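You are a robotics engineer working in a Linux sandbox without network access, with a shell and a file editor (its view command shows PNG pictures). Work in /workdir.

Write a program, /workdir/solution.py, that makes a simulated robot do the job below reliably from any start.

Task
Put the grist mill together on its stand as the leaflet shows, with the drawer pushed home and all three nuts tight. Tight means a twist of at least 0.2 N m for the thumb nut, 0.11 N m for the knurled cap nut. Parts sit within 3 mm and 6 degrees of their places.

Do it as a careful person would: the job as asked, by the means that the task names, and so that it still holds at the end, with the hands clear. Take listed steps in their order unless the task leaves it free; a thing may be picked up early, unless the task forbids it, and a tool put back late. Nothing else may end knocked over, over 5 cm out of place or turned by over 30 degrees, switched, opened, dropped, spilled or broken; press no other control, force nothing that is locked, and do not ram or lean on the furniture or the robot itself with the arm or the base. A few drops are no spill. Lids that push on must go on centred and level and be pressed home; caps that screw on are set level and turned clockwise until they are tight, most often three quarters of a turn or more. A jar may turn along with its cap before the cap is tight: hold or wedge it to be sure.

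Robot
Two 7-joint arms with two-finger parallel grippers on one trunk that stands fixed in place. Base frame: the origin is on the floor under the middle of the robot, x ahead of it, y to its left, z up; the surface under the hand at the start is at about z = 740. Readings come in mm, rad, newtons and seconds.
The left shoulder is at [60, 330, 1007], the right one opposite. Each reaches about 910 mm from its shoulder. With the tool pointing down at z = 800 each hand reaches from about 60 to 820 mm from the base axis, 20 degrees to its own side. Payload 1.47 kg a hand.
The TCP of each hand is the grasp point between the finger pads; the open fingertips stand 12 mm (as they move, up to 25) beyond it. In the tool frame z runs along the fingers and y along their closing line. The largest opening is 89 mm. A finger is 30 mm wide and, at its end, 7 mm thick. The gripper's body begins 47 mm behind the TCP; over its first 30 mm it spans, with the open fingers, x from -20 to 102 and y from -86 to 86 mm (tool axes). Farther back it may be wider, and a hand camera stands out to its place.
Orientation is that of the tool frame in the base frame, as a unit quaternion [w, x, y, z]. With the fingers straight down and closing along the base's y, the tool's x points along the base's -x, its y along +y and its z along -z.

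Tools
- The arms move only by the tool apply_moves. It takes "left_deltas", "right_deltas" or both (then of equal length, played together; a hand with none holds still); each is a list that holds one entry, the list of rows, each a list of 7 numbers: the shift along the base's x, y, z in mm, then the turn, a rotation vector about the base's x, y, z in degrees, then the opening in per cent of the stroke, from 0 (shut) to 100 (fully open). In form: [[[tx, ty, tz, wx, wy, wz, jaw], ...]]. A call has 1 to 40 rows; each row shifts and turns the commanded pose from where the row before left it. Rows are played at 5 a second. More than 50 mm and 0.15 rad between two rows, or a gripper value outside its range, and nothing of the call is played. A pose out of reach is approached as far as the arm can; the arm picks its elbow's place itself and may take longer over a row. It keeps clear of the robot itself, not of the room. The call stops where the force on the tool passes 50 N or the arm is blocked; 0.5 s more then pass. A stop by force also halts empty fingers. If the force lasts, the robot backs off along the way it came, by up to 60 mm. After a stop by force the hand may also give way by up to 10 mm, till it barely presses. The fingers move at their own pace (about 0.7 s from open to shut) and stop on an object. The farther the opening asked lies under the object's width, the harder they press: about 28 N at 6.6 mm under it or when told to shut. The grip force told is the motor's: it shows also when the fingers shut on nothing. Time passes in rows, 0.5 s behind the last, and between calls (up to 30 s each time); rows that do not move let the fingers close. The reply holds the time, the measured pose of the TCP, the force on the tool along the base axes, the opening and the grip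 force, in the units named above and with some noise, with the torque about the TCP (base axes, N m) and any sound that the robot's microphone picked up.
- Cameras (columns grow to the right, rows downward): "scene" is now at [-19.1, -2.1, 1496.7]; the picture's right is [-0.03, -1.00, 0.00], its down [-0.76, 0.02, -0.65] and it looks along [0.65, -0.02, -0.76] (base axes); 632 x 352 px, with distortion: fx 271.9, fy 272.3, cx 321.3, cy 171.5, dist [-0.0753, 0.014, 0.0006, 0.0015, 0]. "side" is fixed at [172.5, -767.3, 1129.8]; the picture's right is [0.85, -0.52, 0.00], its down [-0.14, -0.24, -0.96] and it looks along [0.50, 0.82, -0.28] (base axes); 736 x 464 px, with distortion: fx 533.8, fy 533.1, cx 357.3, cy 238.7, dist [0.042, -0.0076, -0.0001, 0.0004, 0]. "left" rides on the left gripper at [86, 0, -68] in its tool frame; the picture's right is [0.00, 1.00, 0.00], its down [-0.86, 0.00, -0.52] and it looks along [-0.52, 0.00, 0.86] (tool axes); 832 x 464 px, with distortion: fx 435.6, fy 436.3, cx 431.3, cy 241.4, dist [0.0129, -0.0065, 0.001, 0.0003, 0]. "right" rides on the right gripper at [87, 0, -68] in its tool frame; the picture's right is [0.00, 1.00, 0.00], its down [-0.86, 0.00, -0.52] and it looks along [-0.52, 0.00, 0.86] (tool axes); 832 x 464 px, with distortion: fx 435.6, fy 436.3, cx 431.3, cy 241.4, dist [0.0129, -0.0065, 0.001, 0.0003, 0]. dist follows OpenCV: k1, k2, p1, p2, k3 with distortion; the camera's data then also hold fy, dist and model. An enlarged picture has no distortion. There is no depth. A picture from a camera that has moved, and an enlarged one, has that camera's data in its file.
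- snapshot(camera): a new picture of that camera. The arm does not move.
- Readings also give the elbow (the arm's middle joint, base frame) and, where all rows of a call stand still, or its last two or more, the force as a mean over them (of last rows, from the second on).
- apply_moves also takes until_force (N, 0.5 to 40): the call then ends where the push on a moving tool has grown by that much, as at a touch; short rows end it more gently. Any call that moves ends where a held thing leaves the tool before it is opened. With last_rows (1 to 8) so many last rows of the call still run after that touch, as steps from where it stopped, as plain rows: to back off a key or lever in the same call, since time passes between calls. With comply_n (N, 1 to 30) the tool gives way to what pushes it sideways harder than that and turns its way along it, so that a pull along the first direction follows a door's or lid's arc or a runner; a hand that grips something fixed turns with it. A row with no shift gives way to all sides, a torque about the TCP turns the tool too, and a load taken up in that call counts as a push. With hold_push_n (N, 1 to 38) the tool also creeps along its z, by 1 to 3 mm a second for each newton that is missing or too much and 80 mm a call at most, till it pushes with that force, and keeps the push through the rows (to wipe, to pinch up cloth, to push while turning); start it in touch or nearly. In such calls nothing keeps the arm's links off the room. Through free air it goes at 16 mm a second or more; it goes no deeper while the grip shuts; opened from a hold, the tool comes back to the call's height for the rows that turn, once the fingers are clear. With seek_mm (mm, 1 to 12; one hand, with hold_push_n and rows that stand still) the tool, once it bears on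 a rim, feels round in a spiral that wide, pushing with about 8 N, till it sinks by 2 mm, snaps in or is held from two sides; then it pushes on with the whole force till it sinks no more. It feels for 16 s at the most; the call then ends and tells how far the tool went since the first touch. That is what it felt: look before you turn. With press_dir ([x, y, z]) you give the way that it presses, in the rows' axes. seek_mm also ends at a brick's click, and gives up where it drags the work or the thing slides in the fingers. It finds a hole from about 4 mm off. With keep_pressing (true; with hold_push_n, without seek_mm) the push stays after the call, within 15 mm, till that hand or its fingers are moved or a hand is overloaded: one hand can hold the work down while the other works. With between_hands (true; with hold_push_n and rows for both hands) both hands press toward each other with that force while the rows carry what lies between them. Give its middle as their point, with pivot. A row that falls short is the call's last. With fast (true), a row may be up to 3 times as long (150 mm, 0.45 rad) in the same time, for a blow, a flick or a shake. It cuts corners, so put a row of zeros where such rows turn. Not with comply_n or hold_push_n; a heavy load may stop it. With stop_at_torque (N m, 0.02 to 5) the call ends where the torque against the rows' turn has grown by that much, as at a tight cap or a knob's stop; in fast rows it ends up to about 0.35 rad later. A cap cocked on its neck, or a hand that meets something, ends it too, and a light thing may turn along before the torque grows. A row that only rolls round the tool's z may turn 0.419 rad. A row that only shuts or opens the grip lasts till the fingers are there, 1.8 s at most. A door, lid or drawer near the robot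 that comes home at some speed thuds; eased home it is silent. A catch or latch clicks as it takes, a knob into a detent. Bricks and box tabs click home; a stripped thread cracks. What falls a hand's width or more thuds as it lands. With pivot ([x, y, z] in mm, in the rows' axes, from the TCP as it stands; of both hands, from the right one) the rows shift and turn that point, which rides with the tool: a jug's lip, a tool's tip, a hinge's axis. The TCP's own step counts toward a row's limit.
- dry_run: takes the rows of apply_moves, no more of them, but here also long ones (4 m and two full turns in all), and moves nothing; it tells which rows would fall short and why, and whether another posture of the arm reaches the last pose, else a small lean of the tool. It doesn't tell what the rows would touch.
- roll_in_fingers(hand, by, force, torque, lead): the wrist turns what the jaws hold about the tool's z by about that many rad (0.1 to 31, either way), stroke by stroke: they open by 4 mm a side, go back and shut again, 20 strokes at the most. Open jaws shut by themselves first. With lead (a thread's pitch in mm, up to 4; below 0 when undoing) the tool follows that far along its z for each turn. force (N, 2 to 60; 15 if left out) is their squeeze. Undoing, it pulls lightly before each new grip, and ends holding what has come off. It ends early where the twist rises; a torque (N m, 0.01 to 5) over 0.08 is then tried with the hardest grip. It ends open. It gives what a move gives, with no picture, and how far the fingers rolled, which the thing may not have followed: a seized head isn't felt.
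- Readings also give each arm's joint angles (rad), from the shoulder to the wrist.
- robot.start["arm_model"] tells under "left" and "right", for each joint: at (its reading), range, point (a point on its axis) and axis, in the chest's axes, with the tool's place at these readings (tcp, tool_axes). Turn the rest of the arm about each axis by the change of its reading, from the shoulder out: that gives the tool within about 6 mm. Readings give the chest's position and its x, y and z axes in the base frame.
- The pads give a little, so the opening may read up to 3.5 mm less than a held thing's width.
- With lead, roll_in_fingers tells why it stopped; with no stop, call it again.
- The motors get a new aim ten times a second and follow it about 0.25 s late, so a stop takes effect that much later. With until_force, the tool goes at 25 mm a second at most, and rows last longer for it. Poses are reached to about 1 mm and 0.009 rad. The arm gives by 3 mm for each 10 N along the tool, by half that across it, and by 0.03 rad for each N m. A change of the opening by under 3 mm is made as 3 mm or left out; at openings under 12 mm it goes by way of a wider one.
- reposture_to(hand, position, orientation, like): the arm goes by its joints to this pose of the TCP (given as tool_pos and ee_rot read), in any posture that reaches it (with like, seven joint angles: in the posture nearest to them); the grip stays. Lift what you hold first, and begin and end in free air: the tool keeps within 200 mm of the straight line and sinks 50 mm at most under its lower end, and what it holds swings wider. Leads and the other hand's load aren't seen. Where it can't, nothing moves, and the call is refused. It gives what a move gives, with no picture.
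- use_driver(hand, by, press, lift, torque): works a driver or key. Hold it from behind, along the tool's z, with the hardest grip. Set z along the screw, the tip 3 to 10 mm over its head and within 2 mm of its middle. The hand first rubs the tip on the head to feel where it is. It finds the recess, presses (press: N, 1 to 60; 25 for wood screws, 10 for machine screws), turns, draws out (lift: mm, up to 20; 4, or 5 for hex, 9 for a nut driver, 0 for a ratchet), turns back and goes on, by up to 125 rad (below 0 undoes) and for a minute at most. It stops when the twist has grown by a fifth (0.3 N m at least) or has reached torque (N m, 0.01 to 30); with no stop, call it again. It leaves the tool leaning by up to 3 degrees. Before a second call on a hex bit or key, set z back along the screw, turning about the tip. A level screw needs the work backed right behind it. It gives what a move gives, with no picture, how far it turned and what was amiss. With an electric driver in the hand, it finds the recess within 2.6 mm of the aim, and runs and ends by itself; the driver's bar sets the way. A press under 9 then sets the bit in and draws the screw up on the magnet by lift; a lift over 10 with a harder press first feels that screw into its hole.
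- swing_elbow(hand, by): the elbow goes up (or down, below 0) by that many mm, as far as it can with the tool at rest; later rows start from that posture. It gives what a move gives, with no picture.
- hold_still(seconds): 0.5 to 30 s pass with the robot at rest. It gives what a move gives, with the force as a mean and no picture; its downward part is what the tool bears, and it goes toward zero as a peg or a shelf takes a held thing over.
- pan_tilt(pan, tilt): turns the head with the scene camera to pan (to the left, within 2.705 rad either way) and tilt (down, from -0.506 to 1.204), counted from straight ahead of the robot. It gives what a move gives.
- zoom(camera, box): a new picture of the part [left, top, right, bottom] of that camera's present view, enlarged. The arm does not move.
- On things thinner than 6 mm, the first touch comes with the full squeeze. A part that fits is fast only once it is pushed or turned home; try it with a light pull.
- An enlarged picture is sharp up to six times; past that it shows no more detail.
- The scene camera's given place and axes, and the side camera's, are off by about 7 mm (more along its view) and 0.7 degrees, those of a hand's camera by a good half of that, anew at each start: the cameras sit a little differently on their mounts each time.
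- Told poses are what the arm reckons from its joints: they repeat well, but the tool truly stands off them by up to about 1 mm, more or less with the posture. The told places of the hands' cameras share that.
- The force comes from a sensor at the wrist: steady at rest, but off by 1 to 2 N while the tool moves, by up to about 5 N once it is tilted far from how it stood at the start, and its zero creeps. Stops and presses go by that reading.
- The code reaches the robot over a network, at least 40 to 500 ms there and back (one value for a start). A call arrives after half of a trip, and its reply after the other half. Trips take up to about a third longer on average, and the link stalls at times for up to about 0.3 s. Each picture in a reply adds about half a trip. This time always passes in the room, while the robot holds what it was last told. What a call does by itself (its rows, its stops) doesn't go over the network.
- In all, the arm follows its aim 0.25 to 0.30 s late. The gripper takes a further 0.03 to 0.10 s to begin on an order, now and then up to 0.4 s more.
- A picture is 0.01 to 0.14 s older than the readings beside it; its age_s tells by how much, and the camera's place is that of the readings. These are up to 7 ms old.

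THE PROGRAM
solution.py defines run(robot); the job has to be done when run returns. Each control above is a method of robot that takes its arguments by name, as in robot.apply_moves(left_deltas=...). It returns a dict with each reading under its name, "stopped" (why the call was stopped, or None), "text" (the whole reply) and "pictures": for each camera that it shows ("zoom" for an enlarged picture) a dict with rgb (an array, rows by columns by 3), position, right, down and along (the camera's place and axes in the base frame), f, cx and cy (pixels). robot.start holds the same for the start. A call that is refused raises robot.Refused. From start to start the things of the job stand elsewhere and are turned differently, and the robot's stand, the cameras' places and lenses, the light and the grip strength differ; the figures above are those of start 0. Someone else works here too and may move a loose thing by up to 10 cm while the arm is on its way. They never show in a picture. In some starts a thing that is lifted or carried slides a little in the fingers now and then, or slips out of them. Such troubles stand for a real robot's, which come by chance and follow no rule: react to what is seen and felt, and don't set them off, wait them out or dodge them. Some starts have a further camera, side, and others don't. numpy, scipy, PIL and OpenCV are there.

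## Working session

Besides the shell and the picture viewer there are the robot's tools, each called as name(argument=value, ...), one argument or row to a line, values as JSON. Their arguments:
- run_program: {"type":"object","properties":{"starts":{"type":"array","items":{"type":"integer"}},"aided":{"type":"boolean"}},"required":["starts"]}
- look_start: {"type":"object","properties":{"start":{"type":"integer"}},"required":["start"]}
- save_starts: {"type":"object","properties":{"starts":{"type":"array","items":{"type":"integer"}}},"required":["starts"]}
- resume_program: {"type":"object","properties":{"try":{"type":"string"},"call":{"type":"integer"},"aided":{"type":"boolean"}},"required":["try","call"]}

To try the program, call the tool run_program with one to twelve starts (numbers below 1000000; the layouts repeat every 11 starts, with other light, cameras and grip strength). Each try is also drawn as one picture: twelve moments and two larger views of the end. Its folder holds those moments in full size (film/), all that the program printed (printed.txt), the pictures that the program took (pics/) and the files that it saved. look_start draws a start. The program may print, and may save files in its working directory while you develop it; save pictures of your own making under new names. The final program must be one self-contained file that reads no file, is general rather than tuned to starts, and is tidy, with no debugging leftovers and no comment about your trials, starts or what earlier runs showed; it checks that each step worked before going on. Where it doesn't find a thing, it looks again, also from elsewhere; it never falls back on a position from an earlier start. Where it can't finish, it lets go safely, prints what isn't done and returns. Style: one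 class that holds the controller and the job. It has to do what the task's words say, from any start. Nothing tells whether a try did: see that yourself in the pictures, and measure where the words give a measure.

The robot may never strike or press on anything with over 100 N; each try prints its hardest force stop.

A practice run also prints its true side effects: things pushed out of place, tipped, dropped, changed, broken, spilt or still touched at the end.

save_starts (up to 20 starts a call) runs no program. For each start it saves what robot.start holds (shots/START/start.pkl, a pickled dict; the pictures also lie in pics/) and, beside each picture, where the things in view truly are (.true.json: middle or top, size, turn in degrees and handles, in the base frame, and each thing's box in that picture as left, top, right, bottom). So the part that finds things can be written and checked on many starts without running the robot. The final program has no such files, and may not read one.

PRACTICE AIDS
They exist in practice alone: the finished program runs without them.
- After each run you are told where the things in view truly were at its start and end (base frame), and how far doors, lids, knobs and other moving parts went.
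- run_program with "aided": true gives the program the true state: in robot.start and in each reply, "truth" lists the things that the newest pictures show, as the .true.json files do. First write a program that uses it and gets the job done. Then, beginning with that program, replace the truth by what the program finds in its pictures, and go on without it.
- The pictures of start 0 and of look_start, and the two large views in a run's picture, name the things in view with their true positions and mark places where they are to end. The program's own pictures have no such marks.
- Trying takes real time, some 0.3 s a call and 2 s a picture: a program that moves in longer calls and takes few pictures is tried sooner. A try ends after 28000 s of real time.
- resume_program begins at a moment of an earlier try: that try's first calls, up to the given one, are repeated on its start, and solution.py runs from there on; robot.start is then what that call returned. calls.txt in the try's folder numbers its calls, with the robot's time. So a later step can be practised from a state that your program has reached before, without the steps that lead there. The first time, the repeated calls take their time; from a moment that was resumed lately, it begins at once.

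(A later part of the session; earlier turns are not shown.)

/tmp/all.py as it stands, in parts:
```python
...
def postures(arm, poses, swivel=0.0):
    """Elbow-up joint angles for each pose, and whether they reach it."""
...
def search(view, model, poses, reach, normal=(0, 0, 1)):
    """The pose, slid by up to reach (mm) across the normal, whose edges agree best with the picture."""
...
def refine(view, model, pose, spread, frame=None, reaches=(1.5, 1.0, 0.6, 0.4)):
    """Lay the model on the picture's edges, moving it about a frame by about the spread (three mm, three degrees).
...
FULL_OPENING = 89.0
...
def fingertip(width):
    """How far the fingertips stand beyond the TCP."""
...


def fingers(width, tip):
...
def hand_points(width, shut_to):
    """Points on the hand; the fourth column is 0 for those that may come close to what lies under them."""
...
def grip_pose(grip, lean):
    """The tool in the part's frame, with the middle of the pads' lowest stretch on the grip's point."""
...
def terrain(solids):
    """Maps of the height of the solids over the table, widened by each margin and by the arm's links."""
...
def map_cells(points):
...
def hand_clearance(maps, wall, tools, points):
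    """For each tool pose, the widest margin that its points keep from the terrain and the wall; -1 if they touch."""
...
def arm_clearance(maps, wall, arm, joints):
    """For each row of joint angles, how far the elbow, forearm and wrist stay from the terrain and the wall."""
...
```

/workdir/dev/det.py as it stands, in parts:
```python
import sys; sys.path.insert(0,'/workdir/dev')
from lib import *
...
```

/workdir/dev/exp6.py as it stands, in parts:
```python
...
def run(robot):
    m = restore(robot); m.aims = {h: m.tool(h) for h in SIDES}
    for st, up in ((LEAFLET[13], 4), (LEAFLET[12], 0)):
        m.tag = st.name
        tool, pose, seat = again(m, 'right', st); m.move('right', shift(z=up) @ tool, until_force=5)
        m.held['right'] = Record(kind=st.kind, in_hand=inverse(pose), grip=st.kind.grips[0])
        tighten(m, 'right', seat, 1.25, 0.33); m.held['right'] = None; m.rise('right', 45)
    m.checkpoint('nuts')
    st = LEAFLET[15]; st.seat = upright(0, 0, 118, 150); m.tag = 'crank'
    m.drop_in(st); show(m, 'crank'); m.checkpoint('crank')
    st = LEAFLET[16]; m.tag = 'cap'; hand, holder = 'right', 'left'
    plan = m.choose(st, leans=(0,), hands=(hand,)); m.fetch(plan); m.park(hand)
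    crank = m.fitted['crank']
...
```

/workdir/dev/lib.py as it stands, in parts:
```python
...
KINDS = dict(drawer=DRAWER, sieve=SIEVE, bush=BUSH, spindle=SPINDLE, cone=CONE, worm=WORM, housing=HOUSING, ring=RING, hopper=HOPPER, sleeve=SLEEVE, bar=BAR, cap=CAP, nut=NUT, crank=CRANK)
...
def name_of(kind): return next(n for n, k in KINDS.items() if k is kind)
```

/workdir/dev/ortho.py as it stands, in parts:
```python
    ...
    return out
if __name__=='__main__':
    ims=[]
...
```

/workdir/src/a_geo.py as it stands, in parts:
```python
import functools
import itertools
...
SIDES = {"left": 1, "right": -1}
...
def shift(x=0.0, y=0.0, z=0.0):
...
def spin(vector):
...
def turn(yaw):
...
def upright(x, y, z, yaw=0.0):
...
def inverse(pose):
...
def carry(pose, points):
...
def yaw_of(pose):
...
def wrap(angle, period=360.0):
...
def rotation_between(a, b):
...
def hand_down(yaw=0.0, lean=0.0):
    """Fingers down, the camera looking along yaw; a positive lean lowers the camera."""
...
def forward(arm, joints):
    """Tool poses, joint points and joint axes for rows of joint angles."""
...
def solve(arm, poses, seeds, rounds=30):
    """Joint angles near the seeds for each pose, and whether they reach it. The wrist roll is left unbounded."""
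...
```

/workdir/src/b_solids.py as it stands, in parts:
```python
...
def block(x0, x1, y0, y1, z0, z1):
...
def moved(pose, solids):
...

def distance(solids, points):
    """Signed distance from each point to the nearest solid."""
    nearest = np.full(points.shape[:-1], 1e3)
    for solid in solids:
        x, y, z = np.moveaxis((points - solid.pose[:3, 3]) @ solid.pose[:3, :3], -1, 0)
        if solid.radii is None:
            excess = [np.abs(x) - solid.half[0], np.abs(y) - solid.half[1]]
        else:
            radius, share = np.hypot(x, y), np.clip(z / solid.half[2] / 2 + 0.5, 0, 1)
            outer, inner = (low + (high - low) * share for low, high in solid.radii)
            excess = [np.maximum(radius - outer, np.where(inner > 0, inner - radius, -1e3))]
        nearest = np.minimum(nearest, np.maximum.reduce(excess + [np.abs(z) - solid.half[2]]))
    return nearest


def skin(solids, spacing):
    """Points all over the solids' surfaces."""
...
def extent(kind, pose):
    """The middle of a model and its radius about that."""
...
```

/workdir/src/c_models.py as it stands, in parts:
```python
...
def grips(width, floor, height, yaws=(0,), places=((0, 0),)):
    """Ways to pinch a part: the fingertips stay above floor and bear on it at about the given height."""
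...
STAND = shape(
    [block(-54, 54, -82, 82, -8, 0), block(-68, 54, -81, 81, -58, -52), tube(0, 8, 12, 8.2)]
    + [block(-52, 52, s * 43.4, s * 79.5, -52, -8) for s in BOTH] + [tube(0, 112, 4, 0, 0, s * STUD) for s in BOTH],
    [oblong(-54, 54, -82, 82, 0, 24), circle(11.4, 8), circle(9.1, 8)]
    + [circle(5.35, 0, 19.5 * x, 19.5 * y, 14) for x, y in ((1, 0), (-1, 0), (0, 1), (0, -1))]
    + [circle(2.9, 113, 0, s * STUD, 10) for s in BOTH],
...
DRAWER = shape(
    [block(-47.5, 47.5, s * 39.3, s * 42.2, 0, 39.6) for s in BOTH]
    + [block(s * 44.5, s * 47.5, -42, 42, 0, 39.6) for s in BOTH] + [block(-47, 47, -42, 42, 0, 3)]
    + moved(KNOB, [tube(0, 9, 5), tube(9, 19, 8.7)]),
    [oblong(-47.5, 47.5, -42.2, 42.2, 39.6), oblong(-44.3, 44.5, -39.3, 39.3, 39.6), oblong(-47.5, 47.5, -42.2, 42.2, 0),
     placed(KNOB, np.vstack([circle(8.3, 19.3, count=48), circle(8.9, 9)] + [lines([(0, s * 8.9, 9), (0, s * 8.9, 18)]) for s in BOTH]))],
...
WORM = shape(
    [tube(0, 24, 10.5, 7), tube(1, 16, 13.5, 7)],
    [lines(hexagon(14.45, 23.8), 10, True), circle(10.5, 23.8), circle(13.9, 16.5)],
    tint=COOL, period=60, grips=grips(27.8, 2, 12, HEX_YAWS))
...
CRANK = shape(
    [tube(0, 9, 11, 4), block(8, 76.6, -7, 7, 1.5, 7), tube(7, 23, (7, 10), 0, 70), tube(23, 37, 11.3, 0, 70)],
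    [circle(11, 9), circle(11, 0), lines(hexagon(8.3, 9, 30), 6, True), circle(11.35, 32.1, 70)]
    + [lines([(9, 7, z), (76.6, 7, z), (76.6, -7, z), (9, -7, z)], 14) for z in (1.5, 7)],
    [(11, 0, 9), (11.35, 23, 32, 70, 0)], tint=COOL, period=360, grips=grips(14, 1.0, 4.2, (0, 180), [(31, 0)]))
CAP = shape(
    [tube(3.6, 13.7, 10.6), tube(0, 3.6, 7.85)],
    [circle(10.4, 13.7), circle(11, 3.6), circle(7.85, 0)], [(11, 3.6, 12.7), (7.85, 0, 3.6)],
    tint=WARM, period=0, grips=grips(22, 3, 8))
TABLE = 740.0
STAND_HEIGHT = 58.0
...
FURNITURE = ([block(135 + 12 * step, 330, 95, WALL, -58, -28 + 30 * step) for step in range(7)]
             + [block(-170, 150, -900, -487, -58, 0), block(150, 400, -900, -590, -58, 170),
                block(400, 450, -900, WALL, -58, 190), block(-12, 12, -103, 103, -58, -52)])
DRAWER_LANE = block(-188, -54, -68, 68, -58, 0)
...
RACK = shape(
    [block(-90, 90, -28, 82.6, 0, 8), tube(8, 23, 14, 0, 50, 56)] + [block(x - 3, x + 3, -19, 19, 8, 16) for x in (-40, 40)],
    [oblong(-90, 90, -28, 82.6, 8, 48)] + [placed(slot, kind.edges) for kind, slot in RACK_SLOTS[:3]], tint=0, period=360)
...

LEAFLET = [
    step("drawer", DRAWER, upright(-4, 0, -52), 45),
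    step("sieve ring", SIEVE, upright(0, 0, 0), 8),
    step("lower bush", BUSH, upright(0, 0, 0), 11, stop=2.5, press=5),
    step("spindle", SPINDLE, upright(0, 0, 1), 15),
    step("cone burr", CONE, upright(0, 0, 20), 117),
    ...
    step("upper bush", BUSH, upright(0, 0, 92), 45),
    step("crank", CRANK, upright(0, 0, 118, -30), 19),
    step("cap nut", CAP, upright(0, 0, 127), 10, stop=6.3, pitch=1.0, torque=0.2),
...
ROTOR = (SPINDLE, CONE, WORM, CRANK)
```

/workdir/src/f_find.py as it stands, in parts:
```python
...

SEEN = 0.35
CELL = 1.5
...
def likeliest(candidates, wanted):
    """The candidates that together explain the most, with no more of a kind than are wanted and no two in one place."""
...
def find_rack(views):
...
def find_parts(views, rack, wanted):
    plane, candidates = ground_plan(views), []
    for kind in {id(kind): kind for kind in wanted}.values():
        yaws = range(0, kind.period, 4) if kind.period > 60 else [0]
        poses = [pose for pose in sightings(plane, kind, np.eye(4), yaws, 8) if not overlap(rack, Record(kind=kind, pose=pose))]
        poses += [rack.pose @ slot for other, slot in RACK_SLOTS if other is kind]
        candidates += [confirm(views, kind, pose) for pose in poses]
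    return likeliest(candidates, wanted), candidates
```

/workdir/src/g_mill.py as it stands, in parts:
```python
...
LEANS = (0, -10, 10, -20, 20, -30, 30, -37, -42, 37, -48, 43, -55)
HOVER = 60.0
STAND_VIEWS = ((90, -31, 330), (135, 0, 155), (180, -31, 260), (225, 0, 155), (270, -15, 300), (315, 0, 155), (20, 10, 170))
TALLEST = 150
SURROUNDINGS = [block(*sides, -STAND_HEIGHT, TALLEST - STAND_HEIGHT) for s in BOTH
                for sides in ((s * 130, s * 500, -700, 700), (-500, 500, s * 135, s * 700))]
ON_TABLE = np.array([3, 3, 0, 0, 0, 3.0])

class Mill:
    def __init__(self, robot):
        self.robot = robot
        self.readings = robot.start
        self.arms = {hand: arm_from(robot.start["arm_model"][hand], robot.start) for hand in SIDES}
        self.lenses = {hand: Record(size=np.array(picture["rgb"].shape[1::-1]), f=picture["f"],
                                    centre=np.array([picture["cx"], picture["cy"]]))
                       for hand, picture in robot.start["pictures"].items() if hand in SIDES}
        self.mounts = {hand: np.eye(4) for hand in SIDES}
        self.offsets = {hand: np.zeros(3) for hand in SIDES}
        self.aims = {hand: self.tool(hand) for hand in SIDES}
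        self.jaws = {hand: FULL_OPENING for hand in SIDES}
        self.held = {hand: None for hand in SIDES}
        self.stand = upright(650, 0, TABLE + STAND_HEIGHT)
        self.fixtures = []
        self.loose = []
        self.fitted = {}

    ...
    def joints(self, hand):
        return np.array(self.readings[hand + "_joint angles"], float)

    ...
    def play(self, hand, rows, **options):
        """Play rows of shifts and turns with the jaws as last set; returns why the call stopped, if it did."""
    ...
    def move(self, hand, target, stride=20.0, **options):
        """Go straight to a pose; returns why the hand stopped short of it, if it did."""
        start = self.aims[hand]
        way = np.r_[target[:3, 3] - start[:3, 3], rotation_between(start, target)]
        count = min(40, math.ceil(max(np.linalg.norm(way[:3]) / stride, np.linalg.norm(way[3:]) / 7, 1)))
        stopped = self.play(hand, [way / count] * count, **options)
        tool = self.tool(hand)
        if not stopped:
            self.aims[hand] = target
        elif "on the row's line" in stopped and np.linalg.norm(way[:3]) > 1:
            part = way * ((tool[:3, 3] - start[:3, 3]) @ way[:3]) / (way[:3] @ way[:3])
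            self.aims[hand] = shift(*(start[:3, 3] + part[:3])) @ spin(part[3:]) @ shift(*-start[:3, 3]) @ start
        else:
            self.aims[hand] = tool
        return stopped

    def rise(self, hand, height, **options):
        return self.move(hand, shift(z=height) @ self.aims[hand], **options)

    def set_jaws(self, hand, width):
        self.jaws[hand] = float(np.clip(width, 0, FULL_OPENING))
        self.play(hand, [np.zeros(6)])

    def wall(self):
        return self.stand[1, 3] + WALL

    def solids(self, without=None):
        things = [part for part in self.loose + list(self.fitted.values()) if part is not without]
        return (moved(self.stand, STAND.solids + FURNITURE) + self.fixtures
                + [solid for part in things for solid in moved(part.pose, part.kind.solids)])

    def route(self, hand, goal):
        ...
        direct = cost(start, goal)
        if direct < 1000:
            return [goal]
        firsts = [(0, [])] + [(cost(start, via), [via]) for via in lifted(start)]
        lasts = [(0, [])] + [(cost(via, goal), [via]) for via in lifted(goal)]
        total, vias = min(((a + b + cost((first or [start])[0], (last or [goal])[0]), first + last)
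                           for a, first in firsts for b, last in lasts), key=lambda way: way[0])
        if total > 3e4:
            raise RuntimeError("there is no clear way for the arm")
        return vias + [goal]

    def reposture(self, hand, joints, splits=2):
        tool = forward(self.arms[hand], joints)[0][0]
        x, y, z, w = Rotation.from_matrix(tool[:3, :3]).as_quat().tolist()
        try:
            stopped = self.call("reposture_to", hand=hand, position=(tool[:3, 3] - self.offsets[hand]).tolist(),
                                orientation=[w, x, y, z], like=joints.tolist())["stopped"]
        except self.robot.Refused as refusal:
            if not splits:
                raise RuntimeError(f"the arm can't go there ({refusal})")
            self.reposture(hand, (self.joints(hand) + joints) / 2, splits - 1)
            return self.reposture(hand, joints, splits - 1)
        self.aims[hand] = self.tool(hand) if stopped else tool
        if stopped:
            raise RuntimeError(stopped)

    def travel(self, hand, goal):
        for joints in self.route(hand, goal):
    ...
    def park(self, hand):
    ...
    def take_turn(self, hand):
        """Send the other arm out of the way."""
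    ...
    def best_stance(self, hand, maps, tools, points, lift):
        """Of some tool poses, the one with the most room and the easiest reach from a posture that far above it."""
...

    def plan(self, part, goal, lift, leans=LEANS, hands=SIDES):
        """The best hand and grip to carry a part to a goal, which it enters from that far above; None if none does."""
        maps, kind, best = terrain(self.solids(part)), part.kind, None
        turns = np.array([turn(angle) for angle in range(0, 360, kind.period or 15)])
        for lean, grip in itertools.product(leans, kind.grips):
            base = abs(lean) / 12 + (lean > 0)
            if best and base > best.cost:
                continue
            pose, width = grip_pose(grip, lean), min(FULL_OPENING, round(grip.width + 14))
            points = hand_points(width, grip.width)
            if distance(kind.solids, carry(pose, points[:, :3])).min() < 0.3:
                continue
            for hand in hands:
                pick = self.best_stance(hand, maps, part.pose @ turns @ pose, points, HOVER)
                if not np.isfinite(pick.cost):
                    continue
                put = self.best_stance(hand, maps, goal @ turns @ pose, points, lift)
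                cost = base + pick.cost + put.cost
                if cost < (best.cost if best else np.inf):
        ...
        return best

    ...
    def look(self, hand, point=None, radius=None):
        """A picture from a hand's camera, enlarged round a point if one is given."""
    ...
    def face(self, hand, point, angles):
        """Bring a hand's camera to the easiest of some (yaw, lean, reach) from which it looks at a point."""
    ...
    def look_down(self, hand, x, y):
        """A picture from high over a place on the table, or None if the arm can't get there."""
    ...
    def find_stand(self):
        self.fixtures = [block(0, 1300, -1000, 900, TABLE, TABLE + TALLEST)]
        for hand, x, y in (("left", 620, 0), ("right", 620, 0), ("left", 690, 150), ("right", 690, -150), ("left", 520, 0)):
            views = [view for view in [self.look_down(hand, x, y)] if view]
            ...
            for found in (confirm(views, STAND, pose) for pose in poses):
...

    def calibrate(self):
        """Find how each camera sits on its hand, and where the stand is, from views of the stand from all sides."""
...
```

```bash
cd /workdir; python3 - <<'E'
p='/workdir/src/f_find.py'; s=open(p).read()
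s=s.replace("SEEN = 0.35","SEEN = 0.3").replace("return likeliest(candidates, wanted), candidates","return likeliest(candidates, wanted)")
open(p,'w').write(s)
p='/workdir/src/g_mill.py'; s=open(p).read()
s=s.replace("RuntimeError","Trouble")
s=s.replace('''class Mill:
''','''class Trouble(Exception):
    """Something didn't go as planned."""


class Mill:
''')
s=s.replace("TALLEST = 150\n","SURVEY = ((400, 100), (400, 300), (570, 200), (750, 300), (750, 100))\nTALLEST = 150\n")
s=s.replace('''        self.jaws = {hand: FULL_OPENING''','''        self.havens = dict(self.aims)
        self.jaws = {hand: FULL_OPENING''')
s=s.replace("upright(650, 0, TABLE + STAND_HEIGHT)\n        self.fixtures = []","upright(650, 100, TABLE + STAND_HEIGHT)\n        self.fixtures = [block(0, 1300, -1000, 900, TABLE, TABLE + TALLEST)]\n        self.rack = None")
s=s.replace("        self.fixtures = [block(0, 1300, -1000, 900, TABLE, TABLE + TALLEST)]\n        for hand, x, y","        for hand, x, y")
s=s.replace('''        else:
            self.aims[hand] = tool
        return stopped
''','''        else:
            self.aims[hand] = tool
        self.feel_load(hand, stopped)
        return stopped

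    def feel_load(self, hand, stopped):
        """Make sure that what the hand should hold is still between its fingers."""
        if self.held[hand] and stopped and "leave" in stopped:
            self.call("hold_still", seconds=1.0)
        if self.held[hand] and self.opening(hand) < 1.5:
            self.held[hand] = None
            raise Trouble("the part slipped out of the fingers")
''')
s=s.replace('''        self.aims[hand] = self.tool(hand) if stopped else tool
        if stopped:
''','''        self.aims[hand] = self.tool(hand) if stopped else tool
        self.havens[hand] = shift(z=20 * bool(stopped)) @ self.aims[hand]
        self.feel_load(hand, stopped)
        if stopped:
''')
s=s.replace('''    def solids(self, without=None):
        things = [part for part in self.loose + list(self.fitted.values()) if part is not without]
        return (moved(self.stand, STAND.solids + FURNITURE) + self.fixtures
                + [solid for part in things for solid in moved(part.pose, part.kind.solids)])
''','''    def solids(self, without=None):
        parts = [part for part in self.loose + list(self.fitted.values()) if part is not without]
        return moved(self.stand, STAND.solids + FURNITURE) + self.fixtures + solids_of(parts)
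''')
s=s.replace('''    def plan(self, part, goal, lift, leans=LEANS, hands=SIDES):
        """The best hand and grip to carry a part to a goal, which it enters from that far above; None if none does."""
        maps, kind, best = terrain(self.solids(part)), part.kind, None
        turns = np.array([turn(angle) for angle in range(0, 360, kind.period or 15)])
        for lean, grip in itertools.product(leans, kind.grips):''','''    def plan(self, part, start, goal, lift):
        """The best hand and grip to carry a part to a goal, which it enters from that far above; None if none does."""
        maps, kind, best = terrain(self.solids(part)), part.kind, None
        turns = symmetries(kind)
        for lean, grip in itertools.product(LEANS, kind.grips):''')
s=s.replace("for hand in hands:\n                pick = self.best_stance(hand, maps, part.pose @ turns @ pose","for hand in SIDES:\n                pick = self.best_stance(hand, maps, start @ turns @ pose")
open(p,'w').write(s)
p='/workdir/src/b_solids.py'; s=open(p).read()
s=s.replace('''def distance(''','''def solids_of(parts):
    return [solid for part in parts for solid in moved(part.pose, part.kind.solids)]


def symmetries(kind):
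    """The turns about its axis that leave a part as it is."""
    return np.array([turn(angle) for angle in range(0, 360, kind.period or 15)])


def distance(''')
open(p,'w').write(s)
E
cat > src/h_job.py <<'E'

    def survey(self, offset=0):
        """Look over the whole table and find the parts that are still to be fitted."""
        views = []
        for hand, side in SIDES.items():
            self.set_jaws(hand, FULL_OPENING)
            views += [self.look_down(hand, x + offset, self.stand[1, 3] + side * y) for x, y in SURVEY]
        views = [view for view in views if view]
        for view in views:
            view.screens += moved(self.stand, STAND.solids + FURNITURE) + solids_of(self.fitted.values())
        self.rack = self.rack or find_rack(views)
        self.fixtures = solids_of([self.rack])
        self.loose = find_parts(views, self.rack, [step.kind for step in LEAFLET if step.name not in self.fitted])

    def inspect(self, hand, part, reach=7):
        """Fit a part that should stand at about its pose, in an enlarged picture."""
        middle, radius = extent(part.kind, part.pose)
        view, period = self.look(hand, middle, radius + reach + 3), part.kind.period
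        view.screens += self.solids(part)
        yaws = (0, -4, 4) if period == 360 else wrap(np.arange(0, period, 6), period) if period else (0,)
        start = search(view, part.kind, [part.pose @ turn(yaw) for yaw in yaws], reach)
        return refine(view, part.kind, start, ON_TABLE * [1, 1, 1, 1, 1, period > 0])

    def check_load(self, hand, view):
        """Find how the held part sits in the fingers now."""
        load = self.held[hand]
        pose, frame = view.tool @ load.in_hand, view.tool.copy()
        frame[:3, 3] = carry(pose, load.grip.point)
        still = refine(view, load.kind, pose, [0.15, 0.3, 0.15, 0.3, 0.3, 0.5], frame)
        slid = refine(view, load.kind, pose, [3, 0.3, 3, 0.3, 5, 0.5], frame, (4, 2.5, 1.5, 1, 0.6, 0.4))
        found = slid if slid.score > still.score + 0.12 else still
        if found.score < SEEN:
            raise Trouble("the part has shifted in the fingers")
        load.in_hand = inverse(view.tool) @ found.pose

    def take_aim(self, hand, goal):
        """The goal on the stand as it lies in the same picture as the held part."""
        view, load = self.look(hand), self.held[hand]
        view.screens += solids_of(self.fitted.values())
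        self.check_load(hand, view)
        view.screens += moved(view.tool @ load.in_hand, load.kind.solids)
        stand = refine(view, STAND, self.stand, [1, 1, 0, 0, 0, 0.1])
        return stand.pose @ inverse(self.stand) @ goal if stand.score > 0.4 else goal

    # ------------------------------------------------------------ handling

    def approach(self, planner):
        """Hover over a part and look at it closely, planning anew until it stands as the plan takes it to."""
        for _ in range(4):
            plan = planner()
            if not plan:
                raise Trouble("there is no way to carry the part")
            hand, part = plan.hand, plan.part
            self.take_turn(hand)
            self.set_jaws(hand, plan.width)
            self.travel(hand, plan.pick)
            part.pose = part.pose @ plan.turn
            seen = self.inspect(hand, part)
            if seen.score < 0.45:
                raise Trouble("the part isn't where it was")
            change, part.pose = inverse(part.pose) @ seen.pose, seen.pose
            if np.linalg.norm(change[:3, 3]) < 3 and abs(yaw_of(change)) < 4:
                return plan
        raise Trouble("the part doesn't stay in its place")

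    def fetch(self, planner):
        """Pick up a part by the planner's plan, and return that plan."""
        plan = self.approach(planner)
        hand, part, kind = plan.hand, plan.part, plan.part.kind
        self.move(hand, shift(z=HOVER - 10) @ part.pose @ plan.pose)
        if self.move(hand, part.pose @ plan.pose, until_force=6):
            raise Trouble("something is in the way of the fingers")
        self.set_jaws(hand, 0)
        view = self.look(hand)
        gripped = refine(view, kind, search(view, kind, [part.pose], 3), ON_TABLE * [1, 1, 1, 1, 1, kind.period > 0])
        if gripped.score < SEEN or abs(self.opening(hand) - plan.grip.width) > 2.5:
            raise Trouble("the fingers have missed the part")
        self.loose = [other for other in self.loose if other is not part]
        self.held[hand] = Record(kind=kind, in_hand=inverse(view.tool) @ gripped.pose, grip=plan.grip)
        if self.rise(hand, HOVER, until_force=12):
            self.held[hand] = None
            raise Trouble("the part is caught")
        return plan

    def bring(self, hand, pose, **options):
        """Move the held part straight to a pose."""
        return self.move(hand, pose @ inverse(self.held[hand].in_hand), **options)

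    def load_pose(self, hand):
        return self.tool(hand) @ self.held[hand].in_hand

    def let_go(self, hand, height):
        width, self.held[hand] = self.held[hand].grip.width, None
        self.set_jaws(hand, width + 6)
        self.rise(hand, 12, until_force=8)
        self.set_jaws(hand, width + 14)
        self.rise(hand, height - 12, until_force=8)

    def back_off(self, hand):
        """Go straight back to where the hand last stood in free air."""
        if not self.held[hand]:
            self.set_jaws(hand, max(self.jaws[hand], self.opening(hand) + 8))
        if np.linalg.norm((self.havens[hand] - self.tool(hand))[:3, 3]) > 5:
            self.move(hand, self.havens[hand], until_force=15)

    def free_spots(self, part):
        """Poses near a part in which it can stand with room round it."""
        taken = terrain(self.solids(part) + moved(self.stand, [DRAWER_LANE]))[0] > 0
        room = cv2.distanceTransform((~taken).astype(np.uint8), cv2.DIST_L2, 3).ravel()
        middle, radius = extent(part.kind, np.eye(4))
        spots = np.array([(x, y) for x in range(360, 601, 20) for y in range(-440, int(self.wall()) - 180, 20)])
        costs = np.hypot(*(spots - part.pose[:2, 3]).T) + 12 * np.maximum(radius + 55 - room[map_cells(spots)], 0)
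        for _ in range(8):
            spot = spots[costs.argmin()]
            for yaw in range(0, max(part.kind.period, 1), 90):
                yield upright(*spot, TABLE, yaw_of(part.pose) + yaw) @ shift(-middle[0], -middle[1])
            costs[np.hypot(*(spots - spot).T) < 90] = np.inf

    def put_down(self, hand, spots):
        """Stand the held part on the first of some spots that the hand can reach."""
        load, maps = self.held[hand], terrain(self.solids())
        points = hand_points(min(FULL_OPENING, round(load.grip.width + 14)), load.grip.width)
        for spot in spots:
            goals = spot @ symmetries(load.kind)
            stance = self.best_stance(hand, maps, shift(z=3) @ goals @ inverse(load.in_hand), points, HOVER)
            if np.isfinite(stance.cost):
                break
        else:
            raise Trouble("there is no place to put the part down")
        self.travel(hand, stance.joints)
        self.bring(hand, shift(z=-4) @ goals[stance.index], until_force=5)
        x, y, _ = self.load_pose(hand)[:3, 3]
        self.loose.append(Record(kind=load.kind, pose=upright(x, y, TABLE, yaw_of(goals[stance.index]))))
        self.let_go(hand, HOVER)

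    def set_aside(self, part, suits=lambda spot: True):
        """Move a part to a free spot that suits."""
        def planner():
            plans = (self.plan(part, part.pose, spot, HOVER) for spot in self.free_spots(part) if suits(spot))
            return next(filter(None, plans), None)

        plan = self.fetch(planner)
        self.put_down(plan.hand, [plan.goal])

    def fetch_for(self, step, goal, lift):
        """Pick up a part so that it can be taken to its goal, by way of another spot if need be."""
        def planner():
            plans = [self.plan(part, part.pose, goal, lift) for part in self.loose if part.kind is step.kind]
            return min(filter(None, plans), key=lambda plan: plan.cost, default=None)

        parts = [part for part in self.loose if part.kind is step.kind]
        if not parts:
            raise Trouble("the part isn't found")
        if not planner():
            self.set_aside(parts[0], lambda spot: self.plan(parts[0], spot, goal, lift))
        return self.fetch(planner)

    # ------------------------------------------------------------ the drawer

    def slide_in(self, step):
        lane, seat = moved(self.stand, [DRAWER_LANE]), self.stand @ step.seat
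        for part in list(self.loose):
            if part.kind is not DRAWER and distance(lane, carry(part.pose, skin(part.kind.solids, 5))).min() < 0:
                self.set_aside(part)
        plan = self.fetch_for(step, seat @ shift(-48), HOVER)
        hand = plan.hand
        above = seat @ shift(-104, 0, step.free) @ inverse(self.held[hand].in_hand)
        self.travel(hand, solve(self.arms[hand], above[None], [plan.put])[0][0])
        aim = self.take_aim(hand, seat)
        self.bring(hand, aim @ shift(-104, 0, step.free - 5))
        if self.bring(hand, aim @ shift(-104, 0, 1.2), until_force=6):
            raise Trouble("something lies before the drawer's slot")
        self.bring(hand, aim @ shift(-48, 0, 1.2), until_force=8)
        if (inverse(aim) @ self.load_pose(hand))[0, 3] < -56:
            self.bring(hand, aim @ shift(-104, 0, 1.2), until_force=8)
            raise Trouble("the drawer doesn't enter its slot")
        self.fitted[step.name] = Record(kind=DRAWER, pose=seat @ shift(-48))
        self.let_go(hand, 50)

    def push_home(self, step):
        """Push the drawer in by its knob with shut fingers."""
        seat, drawer = self.stand @ step.seat, self.fitted[step.name]
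        touch = seat @ shift(-82, 0, 14 + fingertip(0))
        tools = np.array([touch @ hand_down(yaw) for yaw in (0, 180)])
        hand, stance = self.easiest(shift(-58) @ tools, hand_points(0, 0), HOVER)
        self.take_turn(hand)
        self.set_jaws(hand, 0)
        self.travel(hand, stance.joints)
        if self.move(hand, shift(-58) @ tools[stance.index], until_force=6):
            raise Trouble("something lies before the drawer")
        for force, stride in ((15, 5), (35, 3)):
            self.move(hand, shift(30) @ tools[stance.index], stride=stride, until_force=force)
            beyond = carry(inverse(touch), self.tool(hand)[:3, 3])[0]
            if beyond > -1:
                break
        self.move(hand, shift(min(beyond, 0) - 15) @ tools[stance.index])
        self.rise(hand, HOVER + 10)
        drawer.pose = seat @ shift(min(beyond, 0))
        if not -1 < beyond < 5:
            raise Trouble("the drawer doesn't go home")

    # ------------------------------------------------------------ parts that go on from above

    def seat_for(self, step):
        """A part's seat; the rotor's parts take the turn that its hexagons have, with the crank toward the free hand."""
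        seat = self.stand @ step.seat
        rotor = [part for part in self.fitted.values() if any(part.kind is kind for kind in ROTOR)]
        if step.kind is CRANK:
            seat = seat @ turn(self.parking_yaw() - yaw_of(step.seat))
        if rotor and any(step.kind is kind for kind in ROTOR):
            seat = seat @ turn(wrap(yaw_of(rotor[-1].pose) - yaw_of(self.stand), 60))
        return seat

    def lower(self, hand, step, seat):
        """Lower the held part to its seat, feeling for the hole and for the hexagon where it sticks."""
        def height():
            return self.load_pose(hand)[2, 3] - seat[2, 3] - step.stop

        twists = (0, 0, 5, -10, 15, -20, 25, -30) if any(step.kind is kind for kind in ROTOR[1:]) else (0, 0, 0)
        self.bring(hand, shift(z=step.free + 8) @ seat)
        for twist in twists:
            if twist:
                self.rise(hand, 2.5)
                self.bring(hand, self.aims[hand] @ self.held[hand].in_hand @ turn(twist))
            self.rise(hand, -height() - step.press, stride=5, until_force=7)
            if height() > 1.5:
                self.play(hand, [np.zeros(6)] * 3, hold_push_n=10, seek_mm=3, press_dir=[0, 0, -1])
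                self.aims[hand] = self.tool(hand)
                self.feel_load(hand, None)
            if height() < 1.5:
                return
        raise Trouble("the part doesn't go down to its seat")

    def drop_in(self, step):
        stop, lift = shift(z=step.stop), step.free + 15 - step.stop
        plan = self.fetch_for(step, stop @ self.seat_for(step), lift)
        hand, seat = plan.hand, inverse(stop) @ plan.goal
        self.travel(hand, plan.put)
        self.lower(hand, step, self.take_aim(hand, seat))
        part = Record(kind=step.kind, pose=plan.goal if step.pitch else seat)
        self.let_go(hand, max(30, lift - 10))
        seen = self.inspect(hand, part, 3)
        if seen.score < SEEN or np.linalg.norm((seen.pose - part.pose)[:3, 3]) > 2.5:
            raise Trouble("the part isn't seen in its seat")
        if any(step.kind is kind for kind in ROTOR):
            part.pose = part.pose @ turn(yaw_of(inverse(part.pose) @ seen.pose))
        self.fitted[step.name] = part

    # ------------------------------------------------------------ the nuts

    def easiest(self, tools, points, lift, without=None):
        """The hand that takes one of some tool poses most easily, and its stance."""
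        maps = terrain(self.solids(without))
        hand, stance = min(((hand, self.best_stance(hand, maps, tools, points, lift)) for hand in SIDES),
                           key=lambda pair: pair[1].cost)
        if not np.isfinite(stance.cost):
            raise Trouble("neither hand gets there")
        return hand, stance

    def over_nut(self, step):
        """The hand for a nut, its stance, and its tool pose with the fingertips on the knurled rim."""
        grip = step.kind.grips[0]
        tools = self.stand @ step.seat @ symmetries(step.kind) @ shift(z=3.5) @ grip_pose(grip, 0)
        hand, stance = self.easiest(tools, hand_points(round(grip.width + 14), grip.width), 25, self.fitted[step.name])
        return hand, stance, tools[stance.index]

    def screw_down(self, hand, step, stance, tool):
        nut = self.fitted[step.name]
        self.set_jaws(hand, step.kind.grips[0].width + 14)
        self.travel(hand, stance.joints)
        for _ in range(10):
            if self.move(hand, shift(*tool[:3, 3]) @ hand_down(yaw_of(self.aims[hand]) + 180), until_force=6):
                raise Trouble("something is in the way of the fingers")
            stopped = self.call("roll_in_fingers", hand=hand, by=14, force=15, torque=step.torque, lead=step.pitch)["stopped"]
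            self.aims[hand], self.jaws[hand] = self.tool(hand), self.opening(hand)
            if stopped and "rose to the torque" in stopped:
                break
        else:
            raise Trouble("the nut doesn't get tight")
        self.move(hand, shift(*tool[:3, 3]) @ shift(z=25) @ hand_down(yaw_of(self.aims[hand]) + 180), until_force=8)
        self.havens[hand], nut.pose = self.aims[hand], self.stand @ step.seat
        seen = self.inspect(hand, nut, 6)
        if seen.score < SEEN or np.linalg.norm((seen.pose - nut.pose)[:3, 3]) > 2:
            raise Trouble("the nut isn't down on its seat")

    def tighten_nut(self, step):
        hand, stance, tool = self.over_nut(step)
        self.take_turn(hand)
        self.screw_down(hand, step, stance, tool)

    def free_hand(self):
        """The hand that is farther from the stand, and holds the crank while the other turns the cap."""
        return "right" if self.stand[1, 3] > 0 else "left"

    def parking_yaw(self):
        return 150 * SIDES[self.free_hand()]

    def find_crank(self, hand):
        """Update the crank's turn from a picture from above."""
        crank = self.fitted["crank"]
        for yaw in (180, 90, 270):
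            if self.face(hand, crank.pose[:3, 3], [(yaw + more, -31, 230) for more in (0, 30, -30)]):
                view = self.look(hand, crank.pose[:3, 3], 100)
                view.screens += self.solids(crank)
                start = search(view, CRANK, [crank.pose @ turn(angle) for angle in range(0, 360, 3)], 2)
                seen = refine(view, CRANK, start, [1, 1, 0, 0, 4, 3])
                if seen.score > 0.4:
                    crank.pose = crank.pose @ turn(yaw_of(inverse(crank.pose) @ seen.pose))
                    return crank
        raise Trouble("the crank isn't seen")

    def turn_crank(self, step, yaw, tolerance):
        """Turn the rotor by the cap nut, clockwise but for small corrections, till the crank points along yaw."""
        hand, stance, tool = self.over_nut(step)
        for _ in range(6):
            angle = wrap(yaw - yaw_of(inverse(self.stand) @ self.find_crank(hand).pose) + 160) - 160
            if abs(angle) < tolerance:
                return
            angle = max(angle, -200)
            joints = np.r_[stance.joints[:6], math.radians(angle / 2)]
            self.set_jaws(hand, 36)
            self.travel(hand, joints)
            if self.move(hand, shift(*tool[:3, 3]) @ hand_down(yaw_of(self.aims[hand]) + 180), until_force=6):
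                raise Trouble("something is in the way of the fingers")
            self.set_jaws(hand, 0)
            for _ in range(2):
                self.move(hand, self.aims[hand] @ turn(-angle / 2), stop_at_torque=0.15)
            self.set_jaws(hand, 36)
            self.rise(hand, 25, until_force=8)
            self.havens[hand] = self.aims[hand]
        raise Trouble("the crank doesn't come to its place")

    def cage_knob(self, hand):
        """Put level fingers loosely round the crank's knob, so that the rotor can't turn."""
        crank = self.fitted["crank"]
        tools = np.array([crank.pose @ shift(70, 0, 27) @ hand_down(yaw, lean) @ shift(z=-16)
                          for lean in (-85, -80) for yaw in (0, 15, -15, 30, -30)])
        stance = self.best_stance(hand, terrain(self.solids(crank)), tools @ shift(z=-70), hand_points(60, 26), 0)
        if not np.isfinite(stance.cost):
            raise Trouble("the free hand can't reach the crank")
        self.take_turn(hand)
        self.set_jaws(hand, 60)
        self.travel(hand, stance.joints)
        if self.move(hand, tools[stance.index], until_force=5):
            raise Trouble("something is in the way of the fingers")
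        self.set_jaws(hand, 26)

    def tighten_cap(self, step):
        holder = self.free_hand()
        self.turn_crank(step, self.parking_yaw(), 35)
        self.cage_knob(holder)
        hand, stance, tool = self.over_nut(step)
        self.screw_down(hand, step, stance, tool)
        self.set_jaws(holder, 60)
        self.back_off(holder)

    # ------------------------------------------------------------ the job

    def recover(self, attempt):
        """Get both hands clear and empty, and see afresh where everything is."""
        for hand in SIDES:
            self.back_off(hand)
        for hand, load in self.held.items():
            if load:
                self.put_down(hand, self.free_spots(Record(kind=load.kind, pose=self.load_pose(hand))))
        self.survey(25 * (attempt % 3 - 1))

    def persist(self, name, action):
        """Carry out an action, and after trouble try it afresh."""
        for attempt in range(ATTEMPTS):
            try:
                if attempt:
                    self.recover(attempt)
                return action()
            except Trouble as trouble:
                print(f"{name}: {trouble}")
        raise Trouble(f"giving up on: {name}")

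    def actions(self):
        """The job's actions in their order, each with its name."""
        listed = []
        for step in LEAFLET:
            listed.append((f"fit the {step.name}", self.slide_in if step.kind is DRAWER else self.drop_in, step))
            if step.kind is DRAWER:
                listed.append(("push the drawer home", self.push_home, step))
            elif step.pitch:
                listed.append((f"tighten the {step.name}", self.tighten_cap if step.kind is CAP else self.tighten_nut, step))
        listed.append(("turn the crank to its place", lambda step: self.turn_crank(step, CRANK_YAW, 2), LEAFLET[-1]))
        return [(name, functools.partial(action, step)) for name, action, step in listed]

    def withdraw(self):
        """Leave both hands empty and out of the way."""
        for hand in SIDES:
            with contextlib.suppress(Trouble, self.robot.Refused):
                self.back_off(hand)
                if self.held[hand]:
                    self.put_down(hand, self.free_spots(Record(kind=self.held[hand].kind, pose=self.load_pose(hand))))
        for hand in SIDES:
            with contextlib.suppress(Trouble, self.robot.Refused):
                self.park(hand)

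    def assemble(self):
        pending = self.actions()
        try:
            self.find_stand()
            self.calibrate()
            self.survey()
            while pending:
                self.persist(*pending[0])
                pending.pop(0)
        except (Trouble, self.robot.Refused) as trouble:
            print(trouble)
        self.withdraw()
        print("Not done: " + ", ".join(name for name, _ in pending) + "." if pending else "The mill is put together.")
E
cat > src/z_run.py <<'E'


def run(robot):
    Mill(robot).assemble()
E
python3 - <<'E'
p='/workdir/src/g_mill.py'; s=open(p).read()
s=s.replace("HOVER = 60.0\n","HOVER = 60.0\nATTEMPTS = 6\n")
open(p,'w').write(s)
p='/workdir/src/c_models.py'; s=open(p).read()
s=s.replace("LEAFLET = [","CRANK_YAW = -30\nLEAFLET = [").replace("upright(0, 0, 118, -30)","upright(0, 0, 118, CRANK_YAW)")
open(p,'w').write(s)
p='/workdir/src/a_geo.py'; s=open(p).read()
s=s.replace("import functools","import contextlib\nimport functools")
open(p,'w').write(s)
E
cat > dev/dry.py <<'E'
"""Kinematic rehearsal of the whole job on saved layouts (no pictures)."""
import sys; sys.path.insert(0,'/workdir/dev')
from lib import *
class Fake:
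    class Refused(Exception): pass
class Dry(Mill):
    def __init__(s, n):
        r=Fake(); r.start=pickle.load(open(f'/workdir/shots/{n}/start.pkl','rb')); s.q=None; Mill.__init__(s,r)
        s.q={h:np.array(r.start[h+'_joint angles']) for h in SIDES}; s.w={h:89. for h in SIDES}
        s.stand,rack,parts=pickle.load(open(f'/workdir/dev/layout{n}.pk','rb'))
        s.rack=Record(kind=RACK,pose=rack); s.fixtures=solids_of([s.rack]); s.loose=[Record(kind=KINDS[k],pose=p) for k,p in parts]
        s.notes=[]; s.grip=None
    def tool(s,h): return Mill.tool(s,h) if s.q is None else forward(s.arms[h],s.q[h])[0][0]
    def joints(s,h): return s.q[h]
    def opening(s,h): return s.w[h]
    def set_jaws(s,h,w): s.jaws[h]=w; s.w[h]=max(w,s.grip.width if s.grip and w==0 and s.gripping else 0)
    gripping=False
    def move(s,h,target,stride=20,**o):
        a=s.aims[h]; way=np.r_[target[:3,3]-a[:3,3],rotation_between(a,target)]
        if o.get('until_force')==15 and stride==5: target=shift(-29)@target
        for f in (.25,.5,.75,1):
            P=shift(*(a[:3,3]+f*(target[:3,3]-a[:3,3])))@spin(f*way[3:])@shift(*-a[:3,3])@a
            q,ok=solve(s.arms[h],P[None],[s.q[h]]); s.q[h]=q[0]
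        if not ok[0] or abs(q[0,6])>3.0: s.notes.append('!!UNREACHED %s j7 %.2f'%(target[:3,3].round(0),q[0,6]))
        s.aims[h]=target
    def reposture(s,h,j,splits=2): s.q[h]=np.array(j); s.aims[h]=s.havens[h]=s.tool(h)
    def call(s,c,**a): return dict(stopped='rose to the torque')
    def inspect(s,h,part,reach=7): return Record(pose=part.pose,score=.9)
    def take_aim(s,h,goal): return goal
    def survey(s,offset=0):
        for h,side in SIDES.items():
            for x,y in SURVEY:
                if not s.face(h,np.array([x+offset,s.stand[1,3]+side*y,TABLE]),[(180,-31,430),(180,-31,390)]): s.notes.append('no view %s %d %d'%(h,x,y))
    def fetch(s,planner):
        plan=s.approach(planner); h,part=plan.hand,plan.part
        s.move(h,part.pose@plan.pose); s.w[h]=plan.grip.width; s.jaws[h]=0
        s.loose=[o for o in s.loose if o is not part]; s.held[h]=Record(kind=part.kind,in_hand=inverse(plan.pose),grip=plan.grip); s.rise(h,HOVER)
        s.notes.append('%s%s %d c%.0f'%(name_of(part.kind),'@'+h[0],plan.lean,plan.cost)); return plan
    def put_down(s,h,spots): s.notes.append('(aside)'); Mill.put_down(s,h,spots)
    def find_crank(s,h):
        c=s.fitted['crank']
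        if not s.face(h,c.pose[:3,3],[(180+more,-31,230) for more in (0,30,-30)]): s.notes.append('!!no crank view')
        if getattr(s,'turned',0): c.pose=upright(*c.pose[:3,3],-30)
        s.turned=getattr(s,'tight',0); return c
    def tighten_cap(s,step): Mill.tighten_cap(s,step); s.tight=1
    def over_nut(s,step):
        r=Mill.over_nut(s,step); s.notes.append('[%s c%.1f j4 %.2f]'%(r[0][0],r[1].cost,r[1].joints[3])); return r
if __name__=='__main__':
  for n in map(int,sys.argv[1:]):
    m=Dry(n); t=time.time(); m.survey()
    for name,action in m.actions():
        try: action()
        except Trouble as e: m.notes.append('!!%s: %s'%(name,e)); m.held={h:None for h in SIDES}
    print(n,'%.0fs'%(time.time()-t),', '.join(m.notes),flush=True)
E
(python3 dev/dry.py 0 1 2 3 4 & python3 dev/dry.py 5 6 7 8 10; wait) 2>&1
```

```text
0 84s worm@l 0 c0, (aside), nut@l 10 c2, (aside), crank@l 0 c0, (aside), drawer@l 0 c2, sieve@l 0 c6, bush@r 0 c0, spindle@r 0 c0, cone@l -48 c4, worm@l -48 c4, housing@l 0 c0, (aside), housing@l -55 c6, ring@l -55 c5, hopper@l -37 c5, sleeve@r -10 c2, sleeve@r 0 c0, bar@r 0 c0, nut@r 0 c0, [l c0.0 j4 1.22], nut@r -30 c2, [r c0.0 j4 1.38], bush@r -10 c1, crank@l 0 c0, cap@l 0 c0, [r c0.4 j4 1.11], [r c0.4 j4 1.11], [r c0.4 j4 1.11]
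5 169s sieve@l 0 c0, (aside), drawer@l 0 c2, sieve@l 0 c0, bush@l 0 c0, spindle@r -10 c1, cone@l -48 c4, worm@l -48 c4, housing@l -55 c7, ring@l -55 c5, hopper@l -37 c5, sleeve@r -20 c3, sleeve@r -10 c2, bar@r -20 c2, nut@l -10 c1, [l c0.0 j4 1.01], nut@r -10 c1, [r c0.0 j4 0.81], bush@l -10 c1, !!fit the crank: there is no way to carry the part, cap@r -10 c1, !!tighten the cap nut: neither hand gets there, !!turn the crank to its place: neither hand gets there
Traceback (most recent call last):
  File "/workdir/dev/dry.py", line 52, in <module>
    try: action()
         ~~~~~~^^
  File "/tmp/all.py", line 1358, in tighten_nut
    hand, stance, tool = self.over_nut(step)
                         ~~~~~~~~~~~~~^^^^^^
  File "/workdir/dev/dry.py", line 47, in over_nut
    r=Mill.over_nut(s,step); s.notes.append('[%s c%.1f j4 %.2f]'%(r[0][0],r[1].cost,r[1].joints[3])); return r
  File "/tmp/all.py", line 1335, in over_nut
    hand, stance = self.easiest(tools, hand_points(round(grip.width + 14), grip.width), 25, self.fitted[step.name])
                                                                                            ~~~~~~~~~~~^^^^^^^^^^^
KeyError: 'right thumb nut'
6 68s nut@l 0 c0, (aside), drawer@l 0 c2, sieve@r -30 c18, bush@l 0 c0, spindle@r -10 c1, cone@l -48 c4, worm@r -48 c4, housing@l -55 c8, ring@l -55 c5, hopper@l -37 c5, sleeve@r -10 c2, sleeve@r -10 c2, bar@r 0 c0, nut@r 0 c0, [l c0.0 j4 1.21], nut@r 0 c0, [r c0.0 j4 1.38], bush@r 0 c0, crank@r 0 c0, cap@r 0 c0, [r c0.4 j4 1.11], [r c0.4 j4 1.11], [r c0.4 j4 1.11]
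7 175s bush@l 0 c0, (aside), crank@l 0 c0, (aside), drawer@l 0 c2, sieve@l 0 c0, bush@l 0 c0, spindle@r 0 c0, cone@l 0 c2, (aside), cone@r -48 c5, !!fit the feed worm: there is no way to carry the part, housing@l -42 c22, ring@l -55 c5, hopper@l -37 c5, sleeve@r -10 c2, sleeve@r 0 c0, bar@r 0 c0, nut@r -42 c4, [l c0.0 j4 1.22], nut@l -20 c11, [r c0.0 j4 1.38], bush@l -20 c2, crank@l 0 c0, cap@l 0 c0, [r c0.4 j4 1.11], [r c0.4 j4 1.11], [r c0.4 j4 1.11]
Still running in the background as job /tmp/bash_jobs.1000/3dd7ee327679 (pid 3986).
```

```bash
cd /workdir; kill -- -$(cat /tmp/bash_jobs.1000/3dd7ee327679/pid); cat /tmp/bash_jobs.1000/3dd7ee327679/stdout | tail -n +16 | cut -c1-700; export OMP_NUM_THREADS=1 OPENBLAS_NUM_THREADS=1; cat > /tmp/s10.py <<'E'
import sys; sys.path.insert(0,'/workdir/dev')
from dry import *
import cProfile,pstats
m=Dry(7); part=next(p for p in m.loose if p.kind is WORM)
print([(name_of(p.kind),p.pose[:2,3].round(0)) for p in m.loose if p.pose[0,3]>700])
maps=terrain(m.solids(part))
for lean in LEANS+(-65,-75):
  for hand in SIDES:
    g=WORM.grips[0]; tools=np.array([part.pose@turn(a)@grip_pose(g,lean) for a in range(0,360,15)])
    cl=hand_clearance(maps,m.wall(),tools,hand_points(42,g.width))
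    j,ok=postures(m.arms[hand],shift(z=60)@tools)
    if ok.any(): print(lean,hand,[(a*15,int(cl[a]),round(float(j[a,3]),2),round(float(j[a,6]),2),int(arm_clearance(maps,m.wall(),m.arms[hand],j[a:a+1])[0])) for a in np.flatnonzero(ok)])
pr=cProfile.Profile(); pr.enable(); print(m.plan(part,part.pose,upright(500,-200,TABLE),60)); pr.disable(); pstats.Stats(pr).sort_stats('cumtime').print_stats(10)
E
timeout 300 python3 /tmp/s10.py | cut -c1-260
```

```text
6 68s nut@l 0 c0, (aside), drawer@l 0 c2, sieve@r -30 c18, bush@l 0 c0, spindle@r -10 c1, cone@l -48 c4, worm@r -48 c4, housing@l -55 c8, ring@l -55 c5, hopper@l -37 c5, sleeve@r -10 c2, sleeve@r -10 c2, bar@r 0 c0, nut@r 0 c0, [l c0.0 j4 1.21], nut@r 0 c0, [r c0.0 j4 1.38], bush@r 0 c0, crank@r 0 c0, cap@r 0 c0, [r c0.4 j4 1.11], [r c0.4 j4 1.11], [r c0.4 j4 1.11]
7 175s bush@l 0 c0, (aside), crank@l 0 c0, (aside), drawer@l 0 c2, sieve@l 0 c0, bush@l 0 c0, spindle@r 0 c0, cone@l 0 c2, (aside), cone@r -48 c5, !!fit the feed worm: there is no way to carry the part, housing@l -42 c22, ring@l -55 c5, hopper@l -37 c5, sleeve@r -10 c2, sleeve@r 0 c0, bar@r 0 c0, nut@r -42 c4, [l c0.0 j4 1.22], nut@l -20 c11, [r c0.0 j4 1.38], bush@l -20 c2, crank@l 0 c0, cap@l 0 c0, [r c0.4 j4 1.11], [r c0.4 j4 1.11], [r c0.4 j4 1.11]
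[('spindle', array([ 706., -284.])), ('cone', array([727.,  80.])), ('worm', array([ 888., -107.])), ('hopper', array([706., 411.])), ('nut', array([808., -68.])), ('nut', array([749.,   1.]))]
-37 right [(np.int64(180), 24, 0.59, 0.38, 11), (np.int64(195), 24, 0.68, -0.06, 19), (np.int64(210), 16, 0.45, -0.48, 36)]
-42 right [(np.int64(165), 24, 0.5, 0.84, -5), (np.int64(180), 24, 0.83, 0.46, -8), (np.int64(195), 16, 0.88, -0.08, 0), (np.int64(210), 16, 0.78, -0.59, 17)]
37 right [(np.int64(0), 16, 0.58, -2.76, 11), (np.int64(15), 16, 0.68, 3.08, 19), (np.int64(30), 16, 0.44, 2.66, 36)]
-48 right [(np.int64(165), 24, 0.77, 1.03, -25), (np.int64(180), 24, 0.97, 0.58, -34), (np.int64(195), 16, 1.01, -0.1, -23), (np.int64(210), 16, 0.93, -0.73, 8), (np.int64(225), 24, 0.66, -1.09, 2)]
43 right [(np.int64(0), 2, 0.86, -2.66, -13), (np.int64(15), 2, 0.9, 3.06, -3), (np.int64(30), 2, 0.81, 2.53, 13), (np.int64(345), 2, 0.58, -2.27, -9)]
-55 right [(np.int64(165), 16, 0.89, 1.27, -45), (np.int64(180), 11, 1.05, 0.75, -63), (np.int64(195), 11, 1.09, -0.13, -52), (np.int64(210), 16, 1.02, -0.94, -3), (np.int64(225), 4, 0.81, -1.33, -16)]
-65 right [(np.int64(150), 4, 0.42, 1.59, -71), (np.int64(165), 4, 0.94, 1.68, -64), (np.int64(180), -1, 1.09, 0.96, -105), (np.int64(195), -1, 1.09, -0.15, -96), (np.int64(210), -1, 1.07, -1.24, -21), (np.int64(225), -1, 0.87, -1.71, -36)]
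-75 right [(np.int64(165), -1, 0.89, 2.09, -76), (np.int64(180), -1, 1.01, 0.96, -153), (np.int64(195), -1, 0.93, -0.15, -144), (np.int64(210), -1, 1.04, -1.31, -57), (np.int64(225), -1, 0.83, -2.06, 0)]
None
         23921785 function calls in 12.055 seconds

   Ordered by: cumulative time
   List reduced from 189 to 10 due to restriction <10>

   ncalls  tottime  percall  cumtime  percall filename:lineno(function)
        1    0.001    0.001   12.055   12.055 /tmp/all.py:970(plan)
      104    0.015    0.000   12.019    0.116 /tmp/all.py:952(best_stance)
     1040    0.825    0.001   11.080    0.011 /tmp/all.py:91(solve)
    23920    2.626    0.000    8.917    0.000 /tmp/all.py:75(forward)
      520    0.016    0.000    8.336    0.016 /tmp/all.py:109(postures)
```

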